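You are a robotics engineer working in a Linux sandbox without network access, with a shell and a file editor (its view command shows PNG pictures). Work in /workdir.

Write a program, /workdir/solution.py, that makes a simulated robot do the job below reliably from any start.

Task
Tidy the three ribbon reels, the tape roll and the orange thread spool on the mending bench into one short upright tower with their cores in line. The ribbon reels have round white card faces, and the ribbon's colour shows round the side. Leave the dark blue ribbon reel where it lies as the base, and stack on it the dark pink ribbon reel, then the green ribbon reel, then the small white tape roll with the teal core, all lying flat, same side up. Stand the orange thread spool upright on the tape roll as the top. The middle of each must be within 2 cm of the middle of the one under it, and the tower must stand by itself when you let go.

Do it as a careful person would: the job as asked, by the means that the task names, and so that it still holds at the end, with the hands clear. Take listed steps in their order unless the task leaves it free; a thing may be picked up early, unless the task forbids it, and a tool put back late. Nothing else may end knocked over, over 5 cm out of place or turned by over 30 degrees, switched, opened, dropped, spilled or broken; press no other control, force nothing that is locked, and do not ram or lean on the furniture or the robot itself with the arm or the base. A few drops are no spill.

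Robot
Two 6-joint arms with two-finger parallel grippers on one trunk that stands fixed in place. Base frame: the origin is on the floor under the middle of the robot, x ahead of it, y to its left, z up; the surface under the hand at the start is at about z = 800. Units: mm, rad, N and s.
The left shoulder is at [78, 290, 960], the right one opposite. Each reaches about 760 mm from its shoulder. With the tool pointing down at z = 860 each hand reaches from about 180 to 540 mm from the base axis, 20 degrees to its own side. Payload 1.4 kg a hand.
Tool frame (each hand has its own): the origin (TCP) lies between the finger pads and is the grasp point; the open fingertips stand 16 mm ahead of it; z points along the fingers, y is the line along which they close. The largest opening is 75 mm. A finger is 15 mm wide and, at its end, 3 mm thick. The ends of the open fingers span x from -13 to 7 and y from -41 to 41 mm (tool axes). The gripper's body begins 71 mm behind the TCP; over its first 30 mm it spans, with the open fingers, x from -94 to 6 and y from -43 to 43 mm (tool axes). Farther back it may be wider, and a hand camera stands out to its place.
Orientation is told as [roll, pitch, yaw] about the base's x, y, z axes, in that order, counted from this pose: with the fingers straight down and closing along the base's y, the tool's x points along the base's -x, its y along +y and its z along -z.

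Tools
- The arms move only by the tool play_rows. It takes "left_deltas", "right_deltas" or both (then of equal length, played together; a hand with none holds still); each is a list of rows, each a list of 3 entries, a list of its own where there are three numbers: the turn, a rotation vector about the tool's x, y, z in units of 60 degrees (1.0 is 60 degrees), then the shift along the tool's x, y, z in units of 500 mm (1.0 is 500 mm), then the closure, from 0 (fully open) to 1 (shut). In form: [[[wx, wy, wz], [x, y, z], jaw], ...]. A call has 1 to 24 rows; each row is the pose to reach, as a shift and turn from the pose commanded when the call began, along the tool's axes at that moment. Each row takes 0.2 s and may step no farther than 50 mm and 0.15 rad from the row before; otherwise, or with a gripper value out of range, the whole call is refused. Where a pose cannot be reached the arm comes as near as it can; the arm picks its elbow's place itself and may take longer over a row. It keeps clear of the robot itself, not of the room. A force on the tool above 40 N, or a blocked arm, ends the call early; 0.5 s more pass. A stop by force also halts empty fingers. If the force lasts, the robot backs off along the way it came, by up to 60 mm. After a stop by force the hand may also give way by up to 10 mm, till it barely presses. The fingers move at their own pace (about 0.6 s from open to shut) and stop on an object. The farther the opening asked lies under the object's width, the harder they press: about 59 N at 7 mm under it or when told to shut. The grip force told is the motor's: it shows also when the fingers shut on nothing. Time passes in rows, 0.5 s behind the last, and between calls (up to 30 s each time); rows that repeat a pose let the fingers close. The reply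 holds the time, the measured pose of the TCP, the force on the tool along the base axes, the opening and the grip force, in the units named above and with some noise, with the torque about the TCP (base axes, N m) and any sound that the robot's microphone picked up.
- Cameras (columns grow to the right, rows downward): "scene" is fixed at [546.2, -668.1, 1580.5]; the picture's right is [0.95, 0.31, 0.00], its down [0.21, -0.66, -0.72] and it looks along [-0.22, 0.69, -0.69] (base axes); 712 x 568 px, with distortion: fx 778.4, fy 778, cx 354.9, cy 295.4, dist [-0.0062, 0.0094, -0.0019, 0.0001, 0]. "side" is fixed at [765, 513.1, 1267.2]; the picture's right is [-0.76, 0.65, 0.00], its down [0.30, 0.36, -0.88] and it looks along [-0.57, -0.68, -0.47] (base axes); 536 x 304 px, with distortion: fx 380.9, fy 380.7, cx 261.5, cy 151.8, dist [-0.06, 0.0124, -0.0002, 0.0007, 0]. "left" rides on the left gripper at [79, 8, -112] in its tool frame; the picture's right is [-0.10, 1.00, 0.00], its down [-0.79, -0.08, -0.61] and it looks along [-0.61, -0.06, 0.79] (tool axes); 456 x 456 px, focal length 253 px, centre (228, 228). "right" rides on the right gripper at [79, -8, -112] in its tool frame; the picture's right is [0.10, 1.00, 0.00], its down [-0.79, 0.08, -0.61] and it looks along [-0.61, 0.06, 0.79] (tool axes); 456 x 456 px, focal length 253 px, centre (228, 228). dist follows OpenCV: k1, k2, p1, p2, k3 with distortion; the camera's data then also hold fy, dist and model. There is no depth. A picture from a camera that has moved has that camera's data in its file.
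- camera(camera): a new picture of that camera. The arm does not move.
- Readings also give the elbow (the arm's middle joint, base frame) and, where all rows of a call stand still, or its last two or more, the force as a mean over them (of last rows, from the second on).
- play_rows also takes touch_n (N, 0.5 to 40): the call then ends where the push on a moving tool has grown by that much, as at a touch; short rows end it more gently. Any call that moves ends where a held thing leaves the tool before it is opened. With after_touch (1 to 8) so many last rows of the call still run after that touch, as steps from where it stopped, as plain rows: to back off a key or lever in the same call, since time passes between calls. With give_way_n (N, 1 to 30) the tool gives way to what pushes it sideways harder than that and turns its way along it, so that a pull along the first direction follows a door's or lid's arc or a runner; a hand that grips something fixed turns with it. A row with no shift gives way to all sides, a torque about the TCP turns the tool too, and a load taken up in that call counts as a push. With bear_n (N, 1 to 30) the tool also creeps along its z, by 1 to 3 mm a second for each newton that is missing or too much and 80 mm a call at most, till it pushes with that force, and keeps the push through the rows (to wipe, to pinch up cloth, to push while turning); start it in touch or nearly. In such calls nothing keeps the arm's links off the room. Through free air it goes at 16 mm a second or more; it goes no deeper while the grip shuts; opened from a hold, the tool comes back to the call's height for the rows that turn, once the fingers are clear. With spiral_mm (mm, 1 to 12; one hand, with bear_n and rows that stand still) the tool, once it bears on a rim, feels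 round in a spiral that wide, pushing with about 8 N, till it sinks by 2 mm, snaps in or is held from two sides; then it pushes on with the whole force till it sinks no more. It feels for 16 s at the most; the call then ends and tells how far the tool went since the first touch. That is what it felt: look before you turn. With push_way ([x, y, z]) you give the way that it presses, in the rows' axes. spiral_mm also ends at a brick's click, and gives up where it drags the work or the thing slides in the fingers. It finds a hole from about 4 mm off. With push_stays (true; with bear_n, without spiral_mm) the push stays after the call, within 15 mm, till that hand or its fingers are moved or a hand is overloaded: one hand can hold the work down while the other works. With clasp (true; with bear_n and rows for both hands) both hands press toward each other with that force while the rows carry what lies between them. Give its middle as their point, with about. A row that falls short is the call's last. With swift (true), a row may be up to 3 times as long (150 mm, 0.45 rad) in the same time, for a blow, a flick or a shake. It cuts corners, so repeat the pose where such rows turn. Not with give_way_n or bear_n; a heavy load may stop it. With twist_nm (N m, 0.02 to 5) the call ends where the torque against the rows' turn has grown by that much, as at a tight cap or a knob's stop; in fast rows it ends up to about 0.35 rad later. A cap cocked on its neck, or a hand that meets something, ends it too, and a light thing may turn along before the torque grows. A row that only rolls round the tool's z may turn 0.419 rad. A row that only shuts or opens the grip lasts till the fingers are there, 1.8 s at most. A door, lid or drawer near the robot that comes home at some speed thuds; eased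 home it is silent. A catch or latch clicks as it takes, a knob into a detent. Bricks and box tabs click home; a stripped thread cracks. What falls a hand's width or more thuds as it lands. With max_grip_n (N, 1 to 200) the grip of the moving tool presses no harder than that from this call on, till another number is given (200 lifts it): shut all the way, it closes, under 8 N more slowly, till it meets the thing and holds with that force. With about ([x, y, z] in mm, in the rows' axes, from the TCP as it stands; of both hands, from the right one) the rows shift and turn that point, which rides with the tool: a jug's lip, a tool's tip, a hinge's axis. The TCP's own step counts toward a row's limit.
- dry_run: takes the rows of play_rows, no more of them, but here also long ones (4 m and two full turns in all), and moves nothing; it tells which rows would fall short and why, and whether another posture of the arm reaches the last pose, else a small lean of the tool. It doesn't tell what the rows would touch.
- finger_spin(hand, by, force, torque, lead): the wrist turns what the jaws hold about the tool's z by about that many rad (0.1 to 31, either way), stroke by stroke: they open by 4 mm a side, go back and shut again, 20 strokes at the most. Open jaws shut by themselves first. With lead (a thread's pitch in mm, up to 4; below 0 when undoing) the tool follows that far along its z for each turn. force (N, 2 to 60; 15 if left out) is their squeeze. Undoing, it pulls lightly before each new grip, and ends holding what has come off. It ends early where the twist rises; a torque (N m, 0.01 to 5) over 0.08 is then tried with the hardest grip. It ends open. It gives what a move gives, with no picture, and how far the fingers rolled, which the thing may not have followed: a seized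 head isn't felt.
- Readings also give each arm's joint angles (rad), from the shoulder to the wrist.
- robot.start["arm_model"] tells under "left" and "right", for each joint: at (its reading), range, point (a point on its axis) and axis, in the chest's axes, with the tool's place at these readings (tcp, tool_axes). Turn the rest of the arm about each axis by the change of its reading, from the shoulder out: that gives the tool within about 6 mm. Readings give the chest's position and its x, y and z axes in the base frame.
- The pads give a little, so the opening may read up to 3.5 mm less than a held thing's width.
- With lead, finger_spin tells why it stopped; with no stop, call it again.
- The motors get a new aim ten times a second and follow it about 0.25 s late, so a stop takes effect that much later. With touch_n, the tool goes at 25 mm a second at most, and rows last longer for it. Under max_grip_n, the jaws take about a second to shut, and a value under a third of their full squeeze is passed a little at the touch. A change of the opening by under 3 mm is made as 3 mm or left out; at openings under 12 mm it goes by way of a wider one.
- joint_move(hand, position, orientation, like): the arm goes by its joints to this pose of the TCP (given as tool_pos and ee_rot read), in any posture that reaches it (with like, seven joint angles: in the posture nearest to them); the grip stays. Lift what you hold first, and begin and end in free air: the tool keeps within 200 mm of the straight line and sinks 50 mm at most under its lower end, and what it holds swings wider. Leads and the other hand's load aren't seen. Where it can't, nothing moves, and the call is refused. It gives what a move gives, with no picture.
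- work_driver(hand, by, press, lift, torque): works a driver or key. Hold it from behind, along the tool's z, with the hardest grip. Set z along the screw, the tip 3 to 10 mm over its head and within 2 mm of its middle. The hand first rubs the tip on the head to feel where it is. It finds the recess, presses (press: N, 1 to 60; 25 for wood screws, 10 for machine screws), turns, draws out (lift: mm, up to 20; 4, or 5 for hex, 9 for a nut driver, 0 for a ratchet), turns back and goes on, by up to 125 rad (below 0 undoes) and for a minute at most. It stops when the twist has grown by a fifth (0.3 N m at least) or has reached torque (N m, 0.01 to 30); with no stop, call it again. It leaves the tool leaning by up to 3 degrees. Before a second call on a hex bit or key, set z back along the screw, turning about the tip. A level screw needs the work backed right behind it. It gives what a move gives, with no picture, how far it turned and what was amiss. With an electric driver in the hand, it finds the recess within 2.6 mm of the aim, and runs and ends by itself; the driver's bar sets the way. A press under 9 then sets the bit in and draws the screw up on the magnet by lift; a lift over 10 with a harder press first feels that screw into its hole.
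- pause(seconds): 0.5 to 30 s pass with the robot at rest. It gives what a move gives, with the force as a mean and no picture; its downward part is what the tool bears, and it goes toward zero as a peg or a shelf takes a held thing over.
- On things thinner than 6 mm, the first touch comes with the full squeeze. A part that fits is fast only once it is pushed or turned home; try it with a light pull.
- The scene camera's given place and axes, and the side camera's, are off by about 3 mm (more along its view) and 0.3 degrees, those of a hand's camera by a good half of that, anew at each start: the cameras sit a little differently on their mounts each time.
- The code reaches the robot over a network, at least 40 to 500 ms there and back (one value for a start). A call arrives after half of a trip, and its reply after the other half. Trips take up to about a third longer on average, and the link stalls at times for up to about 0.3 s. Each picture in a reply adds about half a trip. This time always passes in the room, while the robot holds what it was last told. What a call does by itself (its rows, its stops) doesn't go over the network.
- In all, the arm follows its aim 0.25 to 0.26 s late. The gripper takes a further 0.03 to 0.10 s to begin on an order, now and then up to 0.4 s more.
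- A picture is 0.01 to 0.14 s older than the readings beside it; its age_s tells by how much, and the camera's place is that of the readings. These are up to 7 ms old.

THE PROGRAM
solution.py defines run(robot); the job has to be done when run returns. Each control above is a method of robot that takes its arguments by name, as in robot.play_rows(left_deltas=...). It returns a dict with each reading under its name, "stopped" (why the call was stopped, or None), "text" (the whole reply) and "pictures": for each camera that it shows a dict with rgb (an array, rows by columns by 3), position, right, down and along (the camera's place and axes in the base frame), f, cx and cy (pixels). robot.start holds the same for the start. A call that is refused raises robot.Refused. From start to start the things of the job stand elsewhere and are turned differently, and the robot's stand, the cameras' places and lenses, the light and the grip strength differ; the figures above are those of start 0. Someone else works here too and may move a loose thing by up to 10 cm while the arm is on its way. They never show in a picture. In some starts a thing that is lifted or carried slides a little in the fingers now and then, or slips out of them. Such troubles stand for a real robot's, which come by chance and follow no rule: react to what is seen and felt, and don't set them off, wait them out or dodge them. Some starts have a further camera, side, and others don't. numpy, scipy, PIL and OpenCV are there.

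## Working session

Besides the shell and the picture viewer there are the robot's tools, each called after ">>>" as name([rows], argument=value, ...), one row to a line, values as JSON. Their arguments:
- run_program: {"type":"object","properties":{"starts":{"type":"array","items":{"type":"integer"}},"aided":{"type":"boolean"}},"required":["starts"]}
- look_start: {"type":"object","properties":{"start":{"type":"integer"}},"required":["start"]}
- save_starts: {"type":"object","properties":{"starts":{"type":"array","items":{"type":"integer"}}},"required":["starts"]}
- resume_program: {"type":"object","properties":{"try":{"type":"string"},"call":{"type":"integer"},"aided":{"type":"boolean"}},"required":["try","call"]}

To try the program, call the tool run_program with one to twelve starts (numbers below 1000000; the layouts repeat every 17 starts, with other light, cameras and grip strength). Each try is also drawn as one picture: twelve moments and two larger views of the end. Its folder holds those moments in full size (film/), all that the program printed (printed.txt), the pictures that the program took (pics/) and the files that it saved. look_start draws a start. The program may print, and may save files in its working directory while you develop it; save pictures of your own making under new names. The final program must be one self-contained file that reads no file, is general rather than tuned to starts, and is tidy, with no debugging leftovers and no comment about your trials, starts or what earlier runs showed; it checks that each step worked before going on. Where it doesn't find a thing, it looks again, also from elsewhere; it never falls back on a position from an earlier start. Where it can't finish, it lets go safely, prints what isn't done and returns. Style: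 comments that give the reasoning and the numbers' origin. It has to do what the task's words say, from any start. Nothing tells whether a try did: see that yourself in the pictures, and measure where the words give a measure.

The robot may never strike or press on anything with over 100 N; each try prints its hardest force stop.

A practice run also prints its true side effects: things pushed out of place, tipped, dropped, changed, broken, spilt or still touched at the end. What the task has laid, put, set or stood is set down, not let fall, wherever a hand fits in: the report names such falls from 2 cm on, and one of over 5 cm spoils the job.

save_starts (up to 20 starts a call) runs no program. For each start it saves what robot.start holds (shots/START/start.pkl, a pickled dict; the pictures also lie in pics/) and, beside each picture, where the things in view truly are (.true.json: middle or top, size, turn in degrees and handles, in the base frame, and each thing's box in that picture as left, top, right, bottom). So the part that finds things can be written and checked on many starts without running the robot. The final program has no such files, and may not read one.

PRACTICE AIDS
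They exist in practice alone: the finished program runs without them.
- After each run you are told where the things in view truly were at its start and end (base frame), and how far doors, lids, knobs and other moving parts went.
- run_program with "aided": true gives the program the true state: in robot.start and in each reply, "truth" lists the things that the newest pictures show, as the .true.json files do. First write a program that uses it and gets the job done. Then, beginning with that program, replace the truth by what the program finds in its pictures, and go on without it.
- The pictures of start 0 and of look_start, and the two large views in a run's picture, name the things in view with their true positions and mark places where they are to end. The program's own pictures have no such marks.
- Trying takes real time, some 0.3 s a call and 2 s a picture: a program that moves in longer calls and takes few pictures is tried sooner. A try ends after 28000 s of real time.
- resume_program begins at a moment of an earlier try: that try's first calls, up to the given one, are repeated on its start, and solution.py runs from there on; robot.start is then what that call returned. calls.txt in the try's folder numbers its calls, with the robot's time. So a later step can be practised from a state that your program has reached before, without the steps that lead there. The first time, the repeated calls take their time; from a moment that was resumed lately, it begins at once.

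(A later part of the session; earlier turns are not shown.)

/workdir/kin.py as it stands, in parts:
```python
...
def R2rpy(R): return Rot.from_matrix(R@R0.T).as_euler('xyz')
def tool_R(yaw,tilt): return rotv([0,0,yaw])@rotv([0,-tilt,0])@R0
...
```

>>> run_program(starts=[0], aided=true)

```text
start 0: the program ran to its end; ended at 19 s after 22 calls; force stops 0; side effects: none; picture: runs/002_start0/film.png
truly, at the start (base frame, mm): ribbon reel middle [382.0, -164.0, 812.0], turned -126.0 degrees; ribbon reel middle [572.0, 57.0, 812.0], turned -132.0 degrees; ribbon reel middle [335.0, 121.0, 812.0], turned -74.0 degrees; surgical tape roll middle [486.0, 142.0, 806.0], turned -13.0 degrees; thread spool middle [526.0, -29.0, 825.0], turned 74.0 degrees; sewing start button middle [695.0, 190.0, 970.0], slid to -0.0 (shut 0.0, open 3.0); leather tag middle [580.0, -290.0, 802.0], turned 87.0 degrees; eyelet press plunger middle [680.0, -390.0, 984.0], slid to -0.0 (shut 0.0, open 29.0); notions chest top left drawer middle [470.0, -478.0, 634.0], slid to 0.0 (shut 0.0, open 384.0); cloth patch middle [606.0, 353.0, 801.0], its own corners [[670.0, 284.0, 801.0], [672.0, 412.0, 802.0], [546.0, 420.0, 803.0], [543.0, 292.0, 802.0]], 100% lying open; wound bobbin middle [692.0, 190.0, 852.0], turned 90.0 degrees; sewing speed dial middle [672.0, -95.0, 1010.0], turned to 60.0 degrees (shut 0.0, open 120.0); empty bobbin middle [600.0, -210.0, 806.0], turned 90.0 degrees
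truly, at the end (base frame, mm): ribbon reel middle [382.0, -164.0, 812.0], turned -126.0 degrees; ribbon reel middle [572.0, 57.0, 812.0], turned -132.0 degrees; ribbon reel middle [335.0, 121.0, 812.0], turned -74.0 degrees; surgical tape roll middle [486.0, 142.0, 806.0], turned -13.0 degrees; thread spool middle [526.0, -29.0, 825.0], turned 74.0 degrees; wound bobbin middle [692.0, 190.0, 852.0], turned 90.0 degrees; sewing machine power switch middle [671.0, -95.0, 882.0], turned to -0.0 degrees (shut 0.0, open 36.0); sewing machine middle [750.0, 50.0, 948.0], turned -90.0 degrees; sewing start button middle [695.0, 190.0, 970.0], slid to -0.0 (shut 0.0, open 3.0); sewing speed dial middle [672.0, -95.0, 1010.0], turned to 60.0 degrees (shut 0.0, open 120.0); presser foot middle [760.0, 217.0, 920.0], slid to 0.1 (shut 0.0, open 26.0); empty bobbin middle [600.0, -210.0, 806.0], turned 90.0 degrees; empty bobbin middle [650.0, -210.0, 806.0], turned 90.0 degrees; cloth patch middle [606.0, 353.0, 801.0], its own corners [[670.0, 284.0, 801.0], [672.0, 412.0, 802.0], [546.0, 420.0, 803.0], [543.0, 292.0, 802.0]], 100% lying open; empty bobbin middle [700.0, -210.0, 806.0], turned 90.0 degrees; sewing machine handwheel middle [750.0, -162.0, 1020.0], turned to 0.0 degrees (shut 0.0, open 360.0)
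truly, parts that move: sewing start button slides from 0 (shut) to 3 (open) mm: -0 at the start, -0 to -0 on the way, -0 at the end; eyelet press plunger slides from 0 (shut) to 29 (open) mm: -0 at the start, -0 to -0 on the way, -0 at the end; notions chest top left drawer slides from 0 (shut) to 384 (open) mm: 0 at the start, 0 to 0 on the way, 0 at the end; sewing speed dial turns from 0 (shut) to 120 (open) degrees: 60 at the start, 60 to 60 on the way, 60 at the end; sewing machine power switch turns from 0 (shut) to 36 (open) degrees: -0 at the start, -0 to -0 on the way, -0 at the end; presser foot slides from 0 (shut) to 26 (open) mm: 0.1 at the start, 0.1 to 0.1 on the way, 0.1 at the end; bobbin winder lever turns from 0 (shut) to 36 (open) degrees: -0 at the start, -0 to -0 on the way, -0 at the end; sewing machine handwheel turns from 0 (shut) to 360 (open) degrees: 0 at the start, 0 to 0 on the way, 0 at the end
'tilt': 0, 'foot_top_z': [800.0, 813.0]}, {'name': 'thread spool', 'centre': [526.0, -29.0, 825.0], 'size': [30.0, 29.0, 50.0], 'yaw': 74.0, 'tilt': 0, 'foot_top_z': [800.0, 850.0]}, {'name': 'cloth patch', 'centre': [606.0, 353.0, 801.0], 'corners': [[543.0, 292.0, 802.0], [670.0, 284.0, 801.0], [672.0, 412.0, 802.0], [546.0, 420.0, 803.0]], 'top_z': 804.0, 'own_corners': [[670.0, 284.0, 801.0], [672.0, 412.0, 802.0], [546.0, 420.0, 803.0], [543.0, 292.0, 802.0]], 'lies_open': 1.0}, {'name': 'wound bobbin', 'centre': [692.0, 190.0, 852.0], 'size': [20.0, 19.0, 12.0], 'yaw': 90.0, 'tilt': 0, 'foot_top_z': [846.0, 858.0]}, {'name': 'sewing start button', 'centre': [695.0, 190.0, 970.0], 'handles': [[692.0, 190.0, 970.0]], 'moves': 'slides', 'axis': [1.0, 0.0, 0.0], 'now': -0.0, 'shut_open': [0.0, 3.0]}, {'name': 'leather tag', 'centre': [580.0, -290.0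, 802.0], 'size': [40.0, 66.0, 4.0], 'yaw': 87.0, 'tilt': 0, 'foot_top_z': [800.0, 804.0]}, {'name': 'sewing machine power switch', 'centre': [671.0, -95.0, 882.0], 'handles': [[666.0, -95.0, 880.0]], 'moves': 'turns', 'axis': [0.0, 1.0, 0.0], 'pivot': [680.0, -95.0, 885.0], 'now': -0.0, 'shut_open': [0.0, 36.0]}, {'name': 'eyelet press plunger', 'centre': [680.0, -390.0, 984.0], 'handles': [[680.0, -390.0, 1022.0]], 'moves': 'slides', 'axis': [0.0, 0.0, -1.0], 'now': -0.0, 'shut_open': [0.0, 29.0]}, {'name': 'notions chest top left drawer', 'centre': [470.0, -478.0, 634.0], 'handles': [[252.0, -478.0, 658.0]], 'moves': 'slides', 'axis': [-1.0, 0.0, 0.0], 'now': 0.0, 'shut_open': [0.0, 384.0]}, {'name': 'sewing speed dial', 'centre': [672.0, -95.0, 1010.0], 'handles': [[665.0, -95.0, 1010.0]], 'moves': 'turns', 'axis': [1.0, 0.0, 0.0], 'pivot': [680.0, -95.0, 1010.0], 'now': 60.0, 'shut_open': [0.0, 120.0]}, {'name': 'sewing machine', 'centre': [750.0, 50.0, 948.0], 'size': [420.0, 200.0, 296.0], 'yaw': -90.0, 'tilt': 0, 'foot_top_z': [800.0, 1096.0]}, {'name': 'empty bobbin', 'centre': [600.0, -210.0, 806.0], 'size': [20.0, 19.0, 12.0], 'yaw': 90.0, 'tilt': 0, 'foot_top_z': [800.0, 812.0]}, {'name': 'presser foot', 'centre': [760.0, 217.0, 920.0], 'handles': [[750.0, 255.0, 928.0]], 'moves': 'slides', 'axis': [0.0, 0.0, -1.0], 'now': 0.1, 'shut_open': [0.0, 26.0]}], 'pictures': {}}
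JM [450, 100, 920] [ 0.    -0.698 -0.471] -> [448.2, 100.4, 921.9] [0.002, -0.703, -0.476] 17.4 [] [-5.1, 2.7, -0.3]
JM [560, 60, 900] [ 0.    -0.785 -0.436] -> [557.8, 58.2, 905.1] [-0.001, -0.796, -0.442] 18.7 [] [-8.5, 4.0, 0.2]
```

```bash
cd /workdir; ls runs/002_start0 runs/002_start0/*/; cut -c1-330 runs/002_start0/printed.txt; cat runs/002_start0/calls.txt | cut -c1-200
```

```text
runs/002_start0:
calls.txt
film
film.png
log.pkl
pics
printed.txt
solution.py

runs/002_start0/film/:
00_0s.png
01_0s.png
02_5s.png
03_5s.png
04_10s.png
05_10s.png
06_15s.png
07_15s.png
08_19s.png
09_19s.png
10_19s.png
11_19s.png

runs/002_start0/pics/:
000_left.json
000_left.png
000_right.json
000_right.png
000_scene.json
000_scene.png
000_side.json
000_side.png
002_left.json
002_left.png
022_left.json
022_left.png
024_left.json
024_left.png
025_scene.json
025_scene.png
['Refused', 'start']
[{'name': 'ribbon reel', 'centre': [382.0, -164.0, 812.0], 'size': [68.0, 65.0, 24.0], 'yaw': -126.0, 'tilt': 0, 'foot_top_z': [800.0, 824.0]}, {'name': 'ribbon reel', 'centre': [572.0, 57.0, 812.0], 'size': [68.0, 65.0, 24.0], 'yaw': -132.0, 'tilt': 0, 'foot_top_z': [800.0, 824.0]}, {'name': 'ribbon reel', 'centre': [335.0, 121
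JM [335, 121, 900] [ 0.    -0.349 -0.576] -> [337.7, 121.0, 900.1] [-0.002, -0.345, -0.566] 1.1 [] [5.0, -3.4, -0.4]
time_s: 1.1
left_tool_pos: [337.7, 121.0, 900.1]
left_ee_rot: [-0.002, -0.345, -0.566]
left_ft_force: [5.0, -3.4, -0.4]
left_moment: [0.07, 0.04, 0.09]
left_grip_width: 75.0
left_finger_force: 0.1
left_joint angles: [0.571, 0.119, 0.0, 2.019, 0.656, 1.571, 0.005]
left_elbow: [103.1, 271.9, 1222.2]
right_tool_pos: [271.1, -450.7, 1002.4]
right_ee_rot: [-0.012, 0.0, -0.002]
right_ft_force: [-0.2, -0.8, 0.7]
right_moment: [-0.04, -0.01, -0.04]
right_grip_width: 75.0
right_finger_force: 0.0
right_joint angles: [-0.527, 0.089, 0.0, 1.644, 1.403, 1.581, -0.525]
right_elbow: [97.9, -322.0, 1223.0]
chest position: [0.1, 0.1, 959.8]
chest axes: [[1.0, 0.0, 0.0], [0.0, 1.0, 0.0], [0.0, 0.0, 1.0]]
taken dict_keys(['stopped', 'text', 'taken', 'truth', 'pictures'])
rows [0, 0, -20] -> [337.1, 121.2, 884.9] [-0.002, -0.358, -0.567] 2.5 [] [0.4, 0.1, 2.2] None
time_s: 2.5
left_tool_pos: [337.1, 121.2, 884.9]
left_ee_rot: [-0.002, -0.358, -0.567]
left_ft_force: [0.4, 0.1, 2.2]
left_moment: [0.04, 0.04, 0.03]
left_grip_width: 75.0
left_finger_force: 0.1
left_joint angles: [0.574, 0.127, 0.0, 2.077, 0.579, 1.573, 0.005]
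left_elbow: [105.0, 270.8, 1221.8]
right_tool_pos: [271.1, -450.7, 1002.4]
right_ee_rot: [-0.012, 0.0, -0.002]
right_ft_force: [0.4, -0.2, 0.0]
right_moment: [0.01, 0.0, 0.02]
right_grip_width: 75.0
right_finger_force: 0.1
right_joint angles: [-0.527, 0.089, 0.0, 1.644, 1.403, 1.581, -0.525]
right_elbow: [97.9, -322.0, 1223.0]
left joints allow a turn about the tool's z of: [2.094, -2.094]
chest position: [0.1, 0.1, 959.8]
chest axes: [[1.0, 0.0, 0.0], [0.0, 1.0, 0.0], [0.0, 0.0, 1.0]]
dict_keys(['stopped', 'text', 'time_s', 'left_tool_pos', 'left_ee_rot', 'left_ft_force', 'left_moment', 'left_grip_width', 'left_finger_force', 'left_joint angles', 'left_elbow', 'right_tool_pos', 'right_ee_rot', 'right_ft_force', 'right_moment', 'right_grip_width', 'right_finger_force', 'right_joint angles', 'right_elbow', "lef
[337.0, 121.3, 884.8]
rows [0, 0, -20] -> [336.5, 120.5, 864.7] [-0.002, -0.358, -0.567] 5.2 [] [1.8, 0.3, 1.6] None
rows [0, 2, 0] -> [335.8, 122.4, 863.0] [0.0, -0.356, -0.569] 6.2 [] [-0.1, 0.2, 1.7] None
rows [0, 2, 0] -> [335.5, 123.7, 862.2] [0.001, -0.353, -0.571] 7.2 [] [-1.7, 0.1, 1.2] None
rows [0, 2, 0] -> [336.5, 125.4, 862.0] [0.002, -0.354, -0.573] 8.2 [] [1.6, -3.0, 0.7] None
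rows [0, -2, 0] -> [335.9, 124.8, 861.6] [0.002, -0.352, -0.574] 9.2 [] [-0.6, -0.3, 1.5] None
rows [0, -2, 0] -> [335.4, 124.2, 861.8] [0.002, -0.352, -0.576] 10.3 [] [-0.6, -0.1, 0.0] None
rows [0, -2, 0] -> [334.7, 123.1, 861.1] [0.002, -0.351, -0.578] 11.3 [] [-1.6, 1.2, 0.2] None
rows [0, -2, 0] -> [333.7, 121.2, 860.4] [0.0, -0.349, -0.578] 12.3 [] [-3.1, 2.4, 0.4] None
rows [0, 0, 2] -> [333.8, 121.2, 860.6] [0.0, -0.349, -0.578] 13.3 [] [-1.8, 2.0, -1.5] None
rows [0, 0, 2] -> [333.7, 121.4, 861.6] [0.0, -0.346, -0.577] 14.3 [] [-1.7, 0.5, -1.2] None
rows [0, 0, 2] -> [333.3, 120.9, 862.3] [0.0, -0.343, -0.578] 15.3 [] [0.8, 0.8, -0.7] None
rows [0, 0, 10] -> [333.5, 121.4, 869.3] [0.0, -0.333, -0.578] 16.4 [] [0.3, 1.6, -2.2] None
{'stopped': None, 'text': "left hand would fall short: row 2 (row 2: the arm can't take that pose from this posture; short by 290.0 mm and 0.0 rad; no clear posture reaches the last pose from here)", 'left hand would fall short': "row 2 (row 2: the arm can't take that pose from this posture; short by 290.0 mm and 0.0 rad; no cle
JM [450, 100, 920] [ 0.    -0.698 -0.471] -> [448.2, 100.4, 921.9] [0.002, -0.703, -0.476] 17.4 [] [-5.1, 2.7, -0.3]
JM [560, 60, 900] [ 0.    -0.785 -0.436] -> [557.8, 58.2, 905.1] [-0.001, -0.796, -0.442] 18.7 [] [-8.5, 4.0, 0.2]
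1 1.1 s joint_move
2 1.3 s camera
3 2.5 s play_rows
4 4.1 s pause
5 5.2 s play_rows
6 6.2 s play_rows
7 7.2 s play_rows
8 8.2 s play_rows
9 9.2 s play_rows
10 10.3 s play_rows
11 11.3 s play_rows
12 12.3 s play_rows
13 13.3 s play_rows
14 14.3 s play_rows
15 15.3 s play_rows
16 16.4 s play_rows
17 16.5 s dry_run
18 17.4 s joint_move
19 17.5 s camera
20 18.7 s joint_move
21 18.8 s camera
22 19.0 s camera
```

View /workdir/runs/002_start0/film.png

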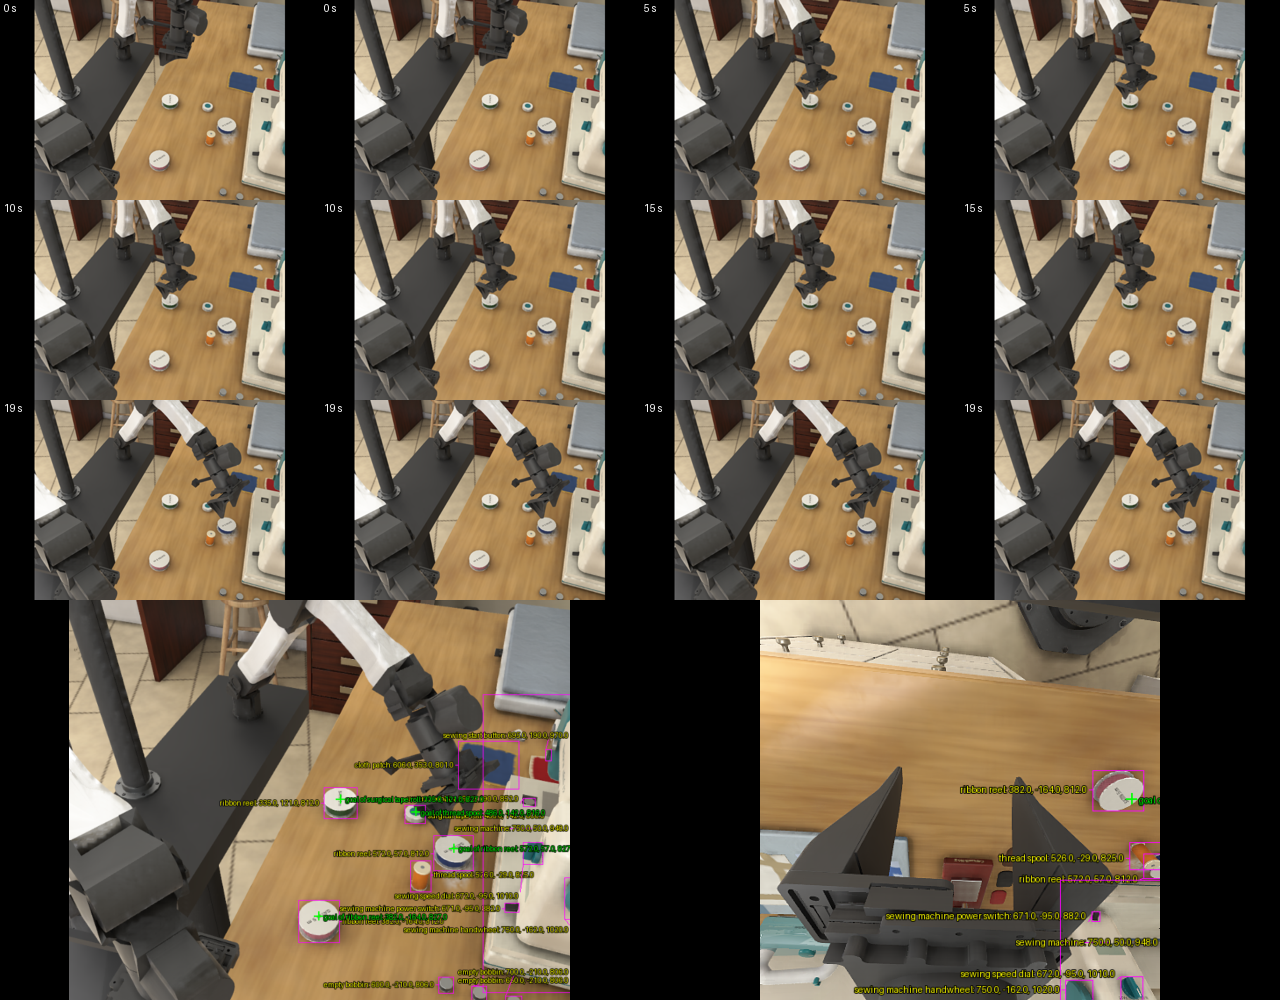

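```bash
cd /workdir; python3 -c "
import cv2,numpy as np
d='runs/002_start0/pics/'
a=np.hstack([cv2.imread(d+n+'_left.png') for n in ('002','022','024')])
cv2.imwrite('viz/a.png',cv2.resize(a,None,fx=1.4,fy=1.4,interpolation=cv2.INTER_CUBIC))
s=cv2.imread(d+'025_scene.png')[50:450,250:712]
cv2.imwrite('viz/b.png',cv2.resize(s,None,fx=2.5,fy=2.5,interpolation=cv2.INTER_CUBIC))
"
```

```text
(no output)
```

View /workdir/viz/a.png

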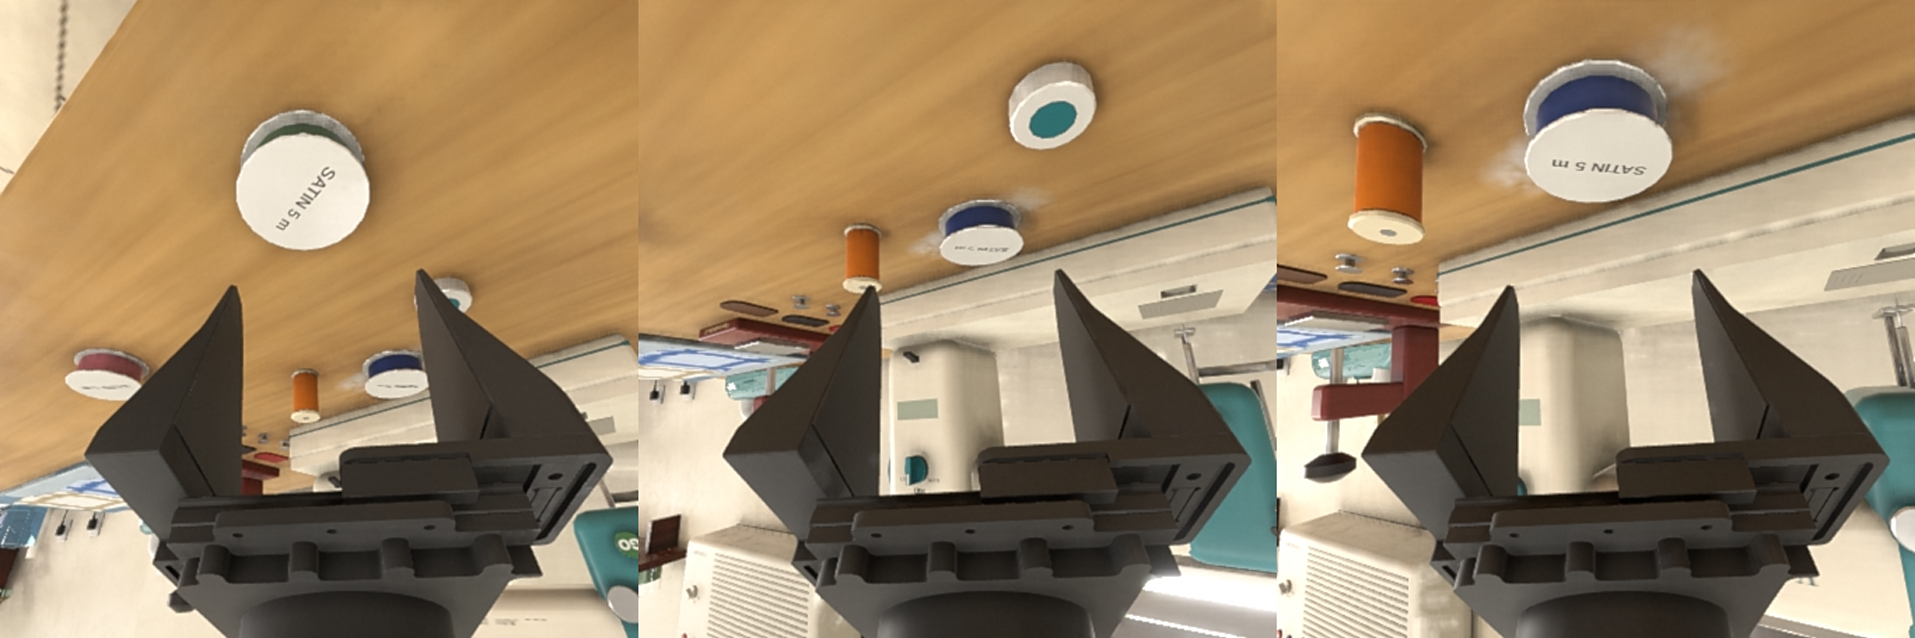

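View /workdir/viz/b.png

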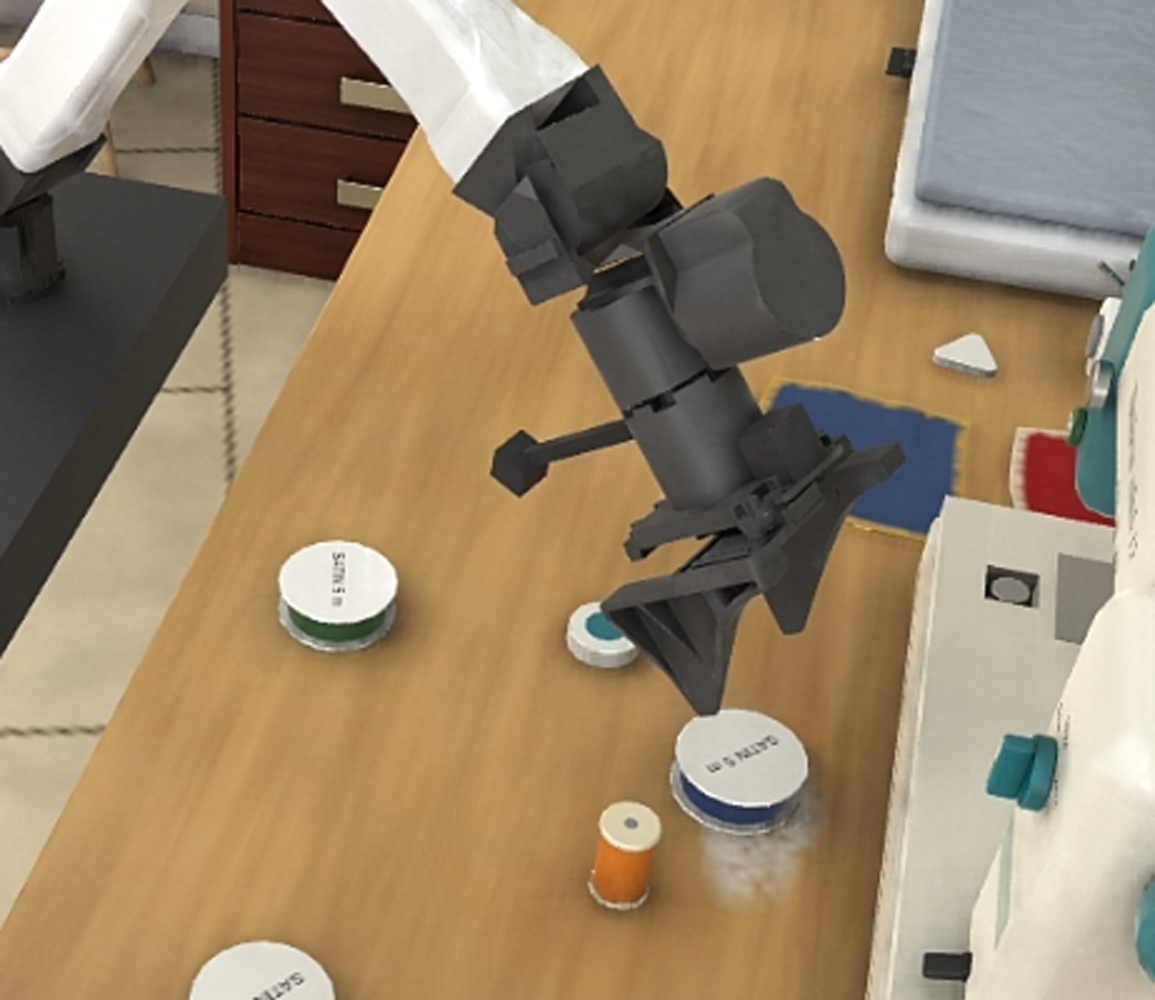

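```bash
cd /workdir; cat > exp2.py <<'E'
import pickle,time
def run(robot):
    log=[('start',None,robot.start)]
    def call(name,**k):
        try: r=getattr(robot,name)(**k)
        except robot.Refused as e:
            print('REFUSED',name,k,e); return None
        log.append((name,k,r)); return r
    T=[t for t in robot.start['truth'] if t['name'] in('ribbon reel','surgical tape roll','thread spool')]
    for h,sy,items in (('left',300,[2,3,1]),('right',-300,[0,4])):
        st={}
        def jm(p,yaw,tilt):
            R=tool_R(yaw,np.radians(tilt))
            r=call('joint_move',hand=h,position=list(map(float,p)),orientation=list(map(float,R2rpy(R))))
            st['R']=R
            if r: print('JM',p,np.round(R2rpy(R),3),'->',r[h+'_tool_pos'],r[h+'_ee_rot'],r['time_s'], r[h+'_ft_force'])
        def rows(d,n=3,jaw=0,**k):
            dl=st['R'].T@np.array(d,float)/500
            r=call('play_rows',**{h+'_deltas':[[[0,0,0],list(map(float,dl*(i+1)/n)),jaw] for i in range(n)]},**k)
            print('rows',d,'->',r[h+'_tool_pos'],r[h+'_ee_rot'],r['time_s'],r[h+'_ft_force'],r['stopped'],r[h+'_grip_width'])
        for i in items:
            c=np.array(T[i]['centre']); top=T[i]['foot_top_z'][1]
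            yaw=np.arctan2(c[1]-sy,c[0]-60)
            rr=np.hypot(c[1]-sy,c[0]-60)
            for tilt in ((15,40) if rr<500 else (30,45)):
                jm([c[0],c[1],top+90],yaw,tilt)
                call('camera',camera=h)
                rows([0,0,-55])
                call('camera',camera=h)
                call('camera',camera='scene')
                rows([0,0,55])
        jm([330,sy*.8,960],0,0)
        call('camera',camera=h)
        rows([0,0,0],5,jaw=0.5); call('camera',camera=h)
        rows([0,0,0],5,jaw=1); call('camera',camera=h)
        rows([0,0,0],5,jaw=0); call('camera',camera=h)
    pickle.dump(log,open('log.pkl','wb'))
E
cat kin.py exp2.py > solution.py
```

```text
(no output)
```

>>> run_program(starts=[5,9,14], aided=true)

```text
start 5: the program ran to its end; ended at 56 s after 76 calls; force stops 0; side effects: none; picture: runs/003_start5/film.png
truly, at the start (base frame, mm): ribbon reel middle [347.0, -151.0, 812.0], turned 95.0 degrees; ribbon reel middle [342.0, 37.0, 812.0], turned -33.0 degrees; ribbon reel middle [445.0, 153.0, 812.0], turned 98.0 degrees; surgical tape roll middle [417.0, 240.0, 806.0], turned 60.0 degrees; thread spool middle [506.0, -87.0, 825.0], turned 7.0 degrees; empty bobbin middle [650.0, -210.0, 806.0], turned 90.0 degrees; leather tag middle [630.0, -290.0, 802.0], turned 87.0 degrees; sewing speed dial middle [722.0, -95.0, 1010.0], turned to 60.0 degrees (shut 0.0, open 120.0); sewing machine power switch middle [721.0, -95.0, 882.0], turned to -0.0 degrees (shut 0.0, open 36.0); empty bobbin middle [700.0, -210.0, 806.0], turned 90.0 degrees
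truly, at the end (base frame, mm): ribbon reel middle [347.0, -151.0, 812.0], turned 95.0 degrees; ribbon reel middle [342.0, 37.0, 812.0], turned -33.0 degrees; ribbon reel middle [445.0, 153.0, 812.0], turned 98.0 degrees; surgical tape roll middle [417.0, 240.0, 806.0], turned 60.0 degrees; thread spool middle [506.0, -87.0, 825.0], turned 7.0 degrees; leather tag middle [630.0, -290.0, 802.0], turned 87.0 degrees; empty bobbin middle [650.0, -210.0, 806.0], turned 90.0 degrees; tailor chalk middle [542.0, 479.0, 803.0], turned 110.0 degrees; cloth patch middle [656.0, 353.0, 801.0], its own corners [[720.0, 284.0, 801.0], [722.0, 412.0, 802.0], [596.0, 420.0, 803.0], [593.0, 292.0, 802.0]], 100% lying open; empty bobbin middle [700.0, -210.0, 806.0], turned 90.0 degrees; sewing start button middle [745.0, 190.0, 970.0], slid to -0.0 (shut 0.0, open 3.0); leather tag middle [715.0, -290.0, 802.0], turned 96.0 degrees; sewing speed dial middle [722.0, -95.0, 1010.0], turned to 60.0 degrees (shut 0.0, open 120.0); sewing machine power switch middle [721.0, -95.0, 882.0], turned to -0.0 degrees (shut 0.0, open 36.0); eyelet press plunger middle [730.0, -390.0, 984.0], slid to -0.0 (shut 0.0, open 29.0); wound bobbin middle [742.0, 190.0, 852.0], turned 90.0 degrees
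truly, parts that move: sewing speed dial turns from 0 (shut) to 120 (open) degrees: 60 at the start, 60 to 60 on the way, 60 at the end; sewing machine power switch turns from 0 (shut) to 36 (open) degrees: -0 at the start, -0 to -0 on the way, -0 at the end; sewing start button slides from 0 (shut) to 3 (open) mm: -0 at the start, -0 to -0 on the way, -0 at the end; presser foot slides from 0 (shut) to 26 (open) mm: 0.1 at the start, 0.1 to 0.1 on the way, 0.1 at the end; sewing machine handwheel turns from 0 (shut) to 360 (open) degrees: 0 at the start, 0 to 0 on the way, 0 at the end; eyelet press plunger slides from 0 (shut) to 29 (open) mm: -0 at the start, -0 to -0 on the way, -0 at the end
 -0.756] 19.9 [1.0, -0.4, -2.3] None 75.0
JM [np.float64(342.0), np.float64(37.0), 914.0] [-0.    -0.698 -0.751] -> [343.3, 35.7, 913.2] [-0.007, -0.691, -0.745] 21.1 [3.6, -1.9, 1.0]
rows [0, 0, -55] -> [342.7, 35.4, 862.9] [-0.005, -0.7, -0.747] 22.5 [0.9, -0.9, 2.6] None 75.0
rows [0, 0, 55] -> [340.8, 37.8, 908.4] [-0.005, -0.687, -0.747] 24.0 [0.0, 0.5, -3.0] None 75.0
JM [330, 240.0, 960] [0. 0. 0.] -> [328.7, 241.5, 958.7] [0.011, -0.005, -0.009] 25.2 [-2.4, -0.2, -0.3]
rows [0, 0, 0] -> [328.9, 241.1, 959.4] [0.011, -0.004, -0.005] 27.1 [-2.9, 0.8, -1.1] None 38.0
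rows [0, 0, 0] -> [329.1, 240.7, 960.1] [0.007, 0.0, -0.004] 29.1 [-3.0, 0.0, -1.0] None 0.0
rows [0, 0, 0] -> [329.1, 240.2, 960.1] [0.005, 0.0, -0.003] 31.2 [-1.5, -0.1, -0.3] None 75.0
JM [np.float64(347.0), np.float64(-151.0), 914.0] [ 0.    -0.262  0.479] -> [347.9, -147.8, 913.7] [0.003, -0.257, 0.475] 32.5 [4.6, 2.6, 0.8]
rows [0, 0, -55] -> [348.1, -148.9, 862.7] [0.003, -0.271, 0.475] 33.8 [-0.1, 1.1, 1.8] None 75.0
rows [0, 0, 55] -> [344.8, -151.3, 908.6] [0.003, -0.248, 0.475] 35.4 [-1.4, 1.0, -1.4] None 75.0
JM [np.float64(347.0), np.float64(-151.0), 914.0] [ 0.    -0.698  0.479] -> [348.6, -150.2, 913.6] [0.005, -0.689, 0.476] 36.5 [3.5, 3.5, 2.3]
rows [0, 0, -55] -> [347.4, -149.8, 862.9] [0.003, -0.705, 0.478] 37.8 [-0.4, 0.7, 3.4] None 75.0
rows [0, 0, 55] -> [345.4, -152.0, 908.3] [0.002, -0.686, 0.478] 39.3 [0.2, 0.8, -4.1] None 75.0
JM [np.float64(506.0), np.float64(-87.0), 940.0] [-0.    -0.262  0.446] -> [504.1, -84.8, 939.7] [0.002, -0.267, 0.454] 41.3 [-3.1, -0.4, -2.0]
rows [0, 0, -55] -> [502.5, -85.1, 876.6] [0.002, -0.242, 0.452] 42.6 [9.1, 4.5, 1.0] None 75.0
rows [0, 0, 55] -> [504.5, -84.7, 946.8] [0.002, -0.281, 0.452] 44.1 [-8.8, -5.4, -2.8] None 75.0
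JM [np.float64(506.0), np.float64(-87.0), 940.0] [ 0.    -0.698  0.446] -> [505.3, -85.6, 934.4] [0.0, -0.679, 0.447] 45.5 [7.9, 4.7, 0.7]
rows [0, 0, -55] -> [506.3, -85.6, 892.5] [0.002, -0.708, 0.445] 46.9 [-0.1, 0.8, 2.2] None 75.0
rows [0, 0, 55] -> [504.8, -87.4, 932.0] [0.002, -0.686, 0.445] 48.4 [1.0, 1.0, -2.0] None 75.0
JM [330, -240.0, 960] [0. 0. 0.] -> [330.6, -240.0, 958.7] [-0.002, 0.009, 0.005] 49.5 [7.1, 2.1, 2.6]
rows [0, 0, 0] -> [329.7, -239.9, 958.2] [-0.004, 0.01, 0.002] 51.5 [2.4, 1.0, -0.4] None 38.0
rows [0, 0, 0] -> [329.6, -239.7, 958.2] [-0.004, 0.01, 0.003] 53.4 [2.1, 0.5, 0.0] None 0.0
rows [0, 0, 0] -> [329.6, -239.8, 958.3] [-0.004, 0.01, 0.002] 55.7 [2.4, 1.6, -0.2] None 75.0

start 9: the program ran to its end; ended at 50 s after 76 calls; force stops 0; side effects: none; picture: runs/003_start9/film.png
truly, at the start (base frame, mm): ribbon reel middle [356.0, -114.0, 812.0], turned -119.0 degrees; ribbon reel middle [517.0, 123.0, 812.0], turned 173.0 degrees; ribbon reel middle [385.0, 182.0, 812.0], turned -43.0 degrees; surgical tape roll middle [606.0, 140.0, 806.0], turned -177.0 degrees; thread spool middle [540.0, 41.0, 825.0], turned -137.0 degrees; sewing speed dial middle [672.0, -95.0, 1010.0], turned to 60.0 degrees (shut 0.0, open 120.0); sewing start button middle [695.0, 190.0, 970.0], slid to -0.0 (shut 0.0, open 3.0); empty bobbin middle [600.0, -210.0, 806.0], turned 90.0 degrees; sewing machine power switch middle [671.0, -95.0, 882.0], turned to -0.0 degrees (shut 0.0, open 36.0); cloth patch middle [606.0, 353.0, 801.0], its own corners [[670.0, 284.0, 801.0], [672.0, 412.0, 802.0], [546.0, 420.0, 803.0], [543.0, 292.0, 802.0]], 100% lying open; leather tag middle [580.0, -290.0, 802.0], turned 87.0 degrees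; wound bobbin middle [692.0, 190.0, 852.0], turned 90.0 degrees
truly, at the end (base frame, mm): ribbon reel middle [356.0, -114.0, 812.0], turned -119.0 degrees; ribbon reel middle [517.0, 123.0, 812.0], turned 173.0 degrees; ribbon reel middle [385.0, 182.0, 812.0], turned -43.0 degrees; surgical tape roll middle [606.0, 140.0, 806.0], turned -177.0 degrees; thread spool middle [540.0, 41.0, 825.0], turned -137.0 degrees; leather tag middle [580.0, -290.0, 802.0], turned 87.0 degrees; empty bobbin middle [600.0, -210.0, 806.0], turned 90.0 degrees; cloth patch middle [606.0, 353.0, 801.0], its own corners [[670.0, 284.0, 801.0], [672.0, 412.0, 802.0], [546.0, 420.0, 803.0], [543.0, 292.0, 802.0]], 100% lying open; empty bobbin middle [650.0, -210.0, 806.0], turned 90.0 degrees; sewing start button middle [695.0, 190.0, 970.0], slid to -0.0 (shut 0.0, open 3.0); leather tag middle [665.0, -290.0, 802.0], turned 96.0 degrees; sewing speed dial middle [672.0, -95.0, 1010.0], turned to 60.0 degrees (shut 0.0, open 120.0); sewing machine power switch middle [671.0, -95.0, 882.0], turned to -0.0 degrees (shut 0.0, open 36.0); wound bobbin middle [692.0, 190.0, 852.0], turned 90.0 degrees; eyelet press plunger middle [680.0, -390.0, 984.0], slid to -0.0 (shut 0.0, open 29.0); empty bobbin middle [700.0, -210.0, 806.0], turned 90.0 degrees
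truly, parts that move: sewing speed dial turns from 0 (shut) to 120 (open) degrees: 60 at the start, 60 to 60 on the way, 60 at the end; sewing start button slides from 0 (shut) to 3 (open) mm: -0 at the start, -0 to -0 on the way, -0 at the end; sewing machine power switch turns from 0 (shut) to 36 (open) degrees: -0 at the start, -0 to -0 on the way, -0 at the end; presser foot slides from 0 (shut) to 26 (open) mm: 0.1 at the start, 0.1 to 0.1 on the way, 0.1 at the end; bobbin winder turns from 0 (shut) to 360 (open) degrees: 0 at the start, 0 to 0 on the way, 0 at the end; bobbin winder lever turns from 0 (shut) to 36 (open) degrees: -0 at the start, -0 to -0 on the way, -0 at the end; sewing machine handwheel turns from 0 (shut) to 360 (open) degrees: 0 at the start, 0 to 0 on the way, 0 at the end; eyelet press plunger slides from 0 (shut) to 29 (open) mm: -0 at the start, -0 to -0 on the way, -0 at the end
M [np.float64(517.0), np.float64(123.0), 914.0] [ 0.    -0.698 -0.37 ] -> [519.0, 123.4, 911.2] [0.0, -0.687, -0.367] 20.1 [8.6, -3.1, 1.0]
rows [0, 0, -55] -> [518.1, 122.9, 864.7] [0.0, -0.705, -0.366] 21.3 [1.2, 0.3, 3.7] None 75.0
rows [0, 0, 55] -> [515.0, 124.2, 906.0] [0.0, -0.686, -0.366] 22.6 [-0.3, 0.7, -1.0] None 75.0
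JM [330, 240.0, 960] [0. 0. 0.] -> [328.5, 240.0, 957.0] [0.007, 0.016, -0.007] 23.7 [-0.6, -1.0, -2.6]
rows [0, 0, 0] -> [329.0, 240.0, 957.8] [0.005, 0.01, -0.005] 25.5 [1.3, -0.9, -0.1] None 38.0
rows [0, 0, 0] -> [329.0, 239.9, 957.8] [0.005, 0.01, -0.003] 27.3 [0.5, -1.1, -1.1] None 0.0
rows [0, 0, 0] -> [329.1, 240.0, 957.9] [0.007, 0.011, -0.003] 29.3 [1.3, -0.5, 0.0] None 74.4
JM [np.float64(356.0), np.float64(-114.0), 914.0] [ 0.    -0.262  0.561] -> [358.2, -112.0, 918.4] [0.0, -0.276, 0.558] 30.4 [-1.5, 0.1, 1.0]
rows [0, 0, -55] -> [357.4, -112.7, 863.5] [-0.002, -0.271, 0.558] 31.8 [0.8, 0.6, 1.8] None 75.0
rows [0, 0, 55] -> [354.9, -115.2, 910.7] [-0.002, -0.247, 0.56] 33.1 [-0.1, -0.4, -2.5] None 75.0
JM [np.float64(356.0), np.float64(-114.0), 914.0] [ 0.    -0.698  0.561] -> [357.2, -113.1, 914.1] [0.005, -0.691, 0.555] 34.1 [2.8, 1.0, 1.3]
rows [0, 0, -55] -> [356.5, -112.1, 862.3] [0.003, -0.701, 0.558] 35.4 [0.2, -0.7, 2.7] None 75.0
rows [0, 0, 55] -> [353.9, -115.5, 908.2] [0.005, -0.686, 0.555] 36.7 [0.6, 1.1, -3.6] None 75.0
REFUSED joint_move {'hand': 'right', 'position': [540.0, 41.0, 940.0], 'orientation': [-5.551115123125783e-17, -0.5235987755982987, 0.6176828578576867]} it found no way there; nothing moved
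rows [0, 0, -55] -> [365.7, -109.0, 865.1] [0.002, -0.705, 0.557] 37.9 [-0.8, 0.8, 3.3] None 75.0
rows [0, 0, 55] -> [354.7, -115.5, 909.0] [0.002, -0.688, 0.56] 39.3 [-0.1, 0.5, -3.4] None 75.0
JM [np.float64(540.0), np.float64(41.0), 940.0] [ 0.    -0.785  0.618] -> [540.8, 38.6, 944.3] [0.007, -0.792, 0.607] 40.8 [-6.2, -5.1, -1.8]
rows [0, 0, -55] -> [541.8, 39.7, 893.1] [0.004, -0.798, 0.611] 42.1 [0.8, 0.4, 2.7] None 75.0
rows [0, 0, 55] -> [538.6, 37.5, 924.5] [0.004, -0.763, 0.613] 43.4 [3.3, 0.9, -2.4] None 75.0
JM [330, -240.0, 960] [0. 0. 0.] -> [330.0, -242.0, 959.0] [-0.009, 0.011, 0.007] 44.5 [5.0, 2.1, 1.1]
rows [0, 0, 0] -> [329.4, -240.9, 958.5] [-0.011, 0.01, 0.002] 46.3 [3.1, 0.4, 0.6] None 38.0
rows [0, 0, 0] -> [329.8, -240.8, 958.3] [-0.005, 0.007, 0.002] 48.3 [4.2, 0.3, 0.8] None 0.0
rows [0, 0, 0] -> [330.1, -240.3, 958.5] [-0.004, 0.005, 0.001] 50.3 [2.1, -0.4, 0.3] None 74.8

start 14: the program ran to its end; ended at 74 s after 76 calls; force stops 0; side effects: none; picture: runs/003_start14/film.png
truly, at the start (base frame, mm): ribbon reel middle [407.0, -151.0, 812.0], turned 79.0 degrees; ribbon reel middle [559.0, 55.0, 812.0], turned 52.0 degrees; ribbon reel middle [357.0, 61.0, 812.0], turned -147.0 degrees; surgical tape roll middle [492.0, 217.0, 806.0], turned -141.0 degrees; thread spool middle [586.0, -30.0, 825.0], turned -158.0 degrees; leather tag middle [630.0, -340.0, 802.0], turned 87.0 degrees; cloth patch middle [656.0, 303.0, 801.0], its own corners [[720.0, 234.0, 801.0], [723.0, 362.0, 802.0], [596.0, 370.0, 803.0], [593.0, 242.0, 802.0]], 100% lying open; sewing start button middle [745.0, 140.0, 970.0], slid to -0.0 (shut 0.0, open 3.0)
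truly, at the end (base frame, mm): ribbon reel middle [407.0, -151.0, 812.0], turned 79.0 degrees; ribbon reel middle [559.0, 55.0, 812.0], turned 52.0 degrees; ribbon reel middle [357.0, 61.0, 812.0], turned -147.0 degrees; surgical tape roll middle [492.0, 217.0, 806.0], turned -141.0 degrees; thread spool middle [586.0, -30.0, 825.0], turned -158.0 degrees; leather tag middle [630.0, -340.0, 802.0], turned 87.0 degrees; empty bobbin middle [650.0, -260.0, 806.0], turned 90.0 degrees; cloth patch middle [656.0, 303.0, 801.0], its own corners [[720.0, 234.0, 801.0], [723.0, 362.0, 802.0], [596.0, 370.0, 803.0], [593.0, 242.0, 802.0]], 100% lying open; empty bobbin middle [700.0, -260.0, 806.0], turned 90.0 degrees; tailor chalk middle [627.0, 457.0, 803.0], turned 110.0 degrees; sewing speed dial middle [722.0, -145.0, 1010.0], turned to 60.0 degrees (shut 0.0, open 120.0); sewing machine power switch middle [721.0, -145.0, 882.0], turned to -0.0 degrees (shut 0.0, open 36.0); sewing start button middle [745.0, 140.0, 970.0], slid to -0.0 (shut 0.0, open 3.0); leather tag middle [715.0, -340.0, 802.0], turned 96.0 degrees; wound bobbin middle [742.0, 140.0, 852.0], turned 90.0 degrees; empty bobbin middle [750.0, -260.0, 806.0], turned 90.0 degrees
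truly, parts that move: sewing start button slides from 0 (shut) to 3 (open) mm: -0 at the start, -0 to -0 on the way, -0 at the end; sewing machine power switch turns from 0 (shut) to 36 (open) degrees: -0 at the start, -0 to -0 on the way, -0 at the end; sewing speed dial turns from 0 (shut) to 120 (open) degrees: 60 at the start, 60 to 60 on the way, 60 at the end; presser foot slides from 0 (shut) to 26 (open) mm: 0.1 at the start, 0.1 to 0.1 on the way, 0.1 at the end; bobbin winder turns from 0 (shut) to 360 (open) degrees: 0 at the start, 0 to 0 on the way, 0 at the end; bobbin winder lever turns from 0 (shut) to 36 (open) degrees: -0 at the start, -0 to -0 on the way, -0 at the end; sewing machine handwheel turns from 0 (shut) to 360 (open) degrees: 0 at the start, 0 to 0 on the way, 0 at the end; eyelet press plunger slides from 0 (shut) to 29 (open) mm: -0 at the start, -0 to -0 on the way, -0 at the end
4(559.0), np.float64(55.0), 914.0] [ 0.    -0.785 -0.456] -> [560.1, 55.8, 908.6] [-0.005, -0.773, -0.45] 29.3 [10.4, -5.0, -0.1]
rows [0, 0, -55] -> [560.3, 54.7, 865.7] [-0.005, -0.792, -0.45] 31.2 [1.0, -0.8, 2.3] None 75.2
rows [0, 0, 55] -> [558.9, 55.9, 904.7] [-0.005, -0.773, -0.451] 33.4 [-0.3, 0.2, -2.1] None 75.2
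JM [330, 240.0, 960] [0. 0. 0.] -> [330.4, 240.7, 959.7] [0.009, 0.005, -0.009] 34.8 [6.5, -2.1, 2.4]
rows [0, 0, 0] -> [330.1, 240.7, 959.5] [0.009, 0.007, -0.005] 37.2 [1.9, -0.4, 0.4] None 38.0
rows [0, 0, 0] -> [330.2, 240.9, 959.5] [0.009, 0.007, -0.003] 39.8 [2.0, -0.6, 0.3] None 0.0
rows [0, 0, 0] -> [330.6, 240.6, 959.4] [0.009, 0.004, -0.005] 42.4 [1.9, -0.7, 0.3] None 74.4
JM [np.float64(407.0), np.float64(-151.0), 914.0] [-0.    -0.262  0.406] -> [408.2, -149.8, 918.6] [0.0, -0.276, 0.409] 44.5 [1.1, -0.6, 0.8]
rows [0, 0, -55] -> [407.8, -149.0, 864.2] [0.002, -0.269, 0.409] 46.3 [0.4, 0.4, 1.7] None 75.2
rows [0, 0, 55] -> [404.6, -149.9, 907.5] [0.002, -0.244, 0.41] 48.6 [-3.7, -1.7, -2.9] None 75.2
JM [np.float64(407.0), np.float64(-151.0), 914.0] [-0.    -0.698  0.406] -> [408.1, -149.3, 913.5] [0.003, -0.687, 0.406] 50.0 [6.0, 1.8, 0.7]
rows [0, 0, -55] -> [409.5, -148.7, 863.3] [0.004, -0.705, 0.405] 51.8 [0.4, 1.0, 2.8] None 75.2
rows [0, 0, 55] -> [405.0, -150.2, 908.0] [0.002, -0.688, 0.407] 54.2 [-0.7, -0.7, -3.0] None 75.2
REFUSED joint_move {'hand': 'right', 'position': [586.0, -30.0, 940.0], 'orientation': [-2.7755575615628914e-17, -0.5235987755982989, 0.47423722827154613]} it found no way there; nothing moved
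rows [0, 0, -55] -> [415.9, -145.0, 864.7] [0.002, -0.704, 0.407] 56.4 [-1.3, -0.8, 3.1] None 75.2
rows [0, 0, 55] -> [404.6, -150.2, 908.8] [0.002, -0.686, 0.407] 58.7 [0.6, 0.1, -3.4] None 75.2
JM [np.float64(586.0), np.float64(-30.0), 940.0] [ 0.    -0.785  0.474] -> [586.6, -32.7, 944.0] [0.001, -0.798, 0.468] 60.4 [-8.8, -5.4, -3.5]
rows [0, 0, -55] -> [587.6, -31.8, 894.1] [0.001, -0.798, 0.468] 62.2 [1.7, -0.2, 2.5] None 75.2
rows [0, 0, 55] -> [586.0, -32.0, 928.3] [0.002, -0.766, 0.47] 64.6 [-1.7, -0.8, -2.5] None 75.2
JM [330, -240.0, 960] [0. 0. 0.] -> [329.7, -240.8, 958.7] [-0.009, 0.009, 0.011] 66.0 [6.9, 1.8, 1.3]
rows [0, 0, 0] -> [329.4, -240.7, 958.5] [-0.01, 0.009, 0.011] 68.4 [1.6, 0.1, 0.2] None 38.0
rows [0, 0, 0] -> [330.0, -239.9, 958.5] [-0.007, 0.005, 0.009] 70.8 [0.7, 0.9, 0.1] None 0.0
rows [0, 0, 0] -> [330.1, -240.1, 958.5] [-0.005, 0.004, 0.007] 73.4 [2.3, 1.0, 0.1] None 74.4
```

```bash
cd /workdir; cat > dev.py <<'E'
import pickle,numpy as np,cv2
np.set_printoptions(precision=2,suppress=True,linewidth=200)
def load(run): return pickle.load(open(f'runs/{run}/log.pkl','rb'))
def pics(log,names=('left','right')):
    last=log[0][2]
    for n,k,r in log:
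        if 'time_s' in r: last=r
        for c,p in r.get('pictures',{}).items():
            if c in names: yield c,p,last,r.get('truth')
def sheet(ims,cols,path,scale=1):
    ims=list(ims); h=max(i.shape[0] for i in ims); w=max(i.shape[1] for i in ims)
    ims=[cv2.copyMakeBorder(i,0,h-i.shape[0],0,w-i.shape[1],cv2.BORDER_CONSTANT) for i in ims]
    while len(ims)%cols: ims.append(np.zeros_like(ims[0]))
    a=np.vstack([np.hstack(ims[i:i+cols]) for i in range(0,len(ims),cols)])
    if scale!=1: a=cv2.resize(a,None,fx=scale,fy=scale,interpolation=cv2.INTER_CUBIC if scale>1 else cv2.INTER_AREA)
    cv2.imwrite(path,np.ascontiguousarray(a[:,:,::-1]))
E
python3 -c "
from dev import *
P=[p['rgb'] for c,p,_,_ in pics(load('003_start9'))][2:]
sheet([P[i][70:240,140:320] for i in (1,3,5,7,9,11,17,19,23)],3,'viz/a.png',2.6)
"
```

```text
(no output)
```

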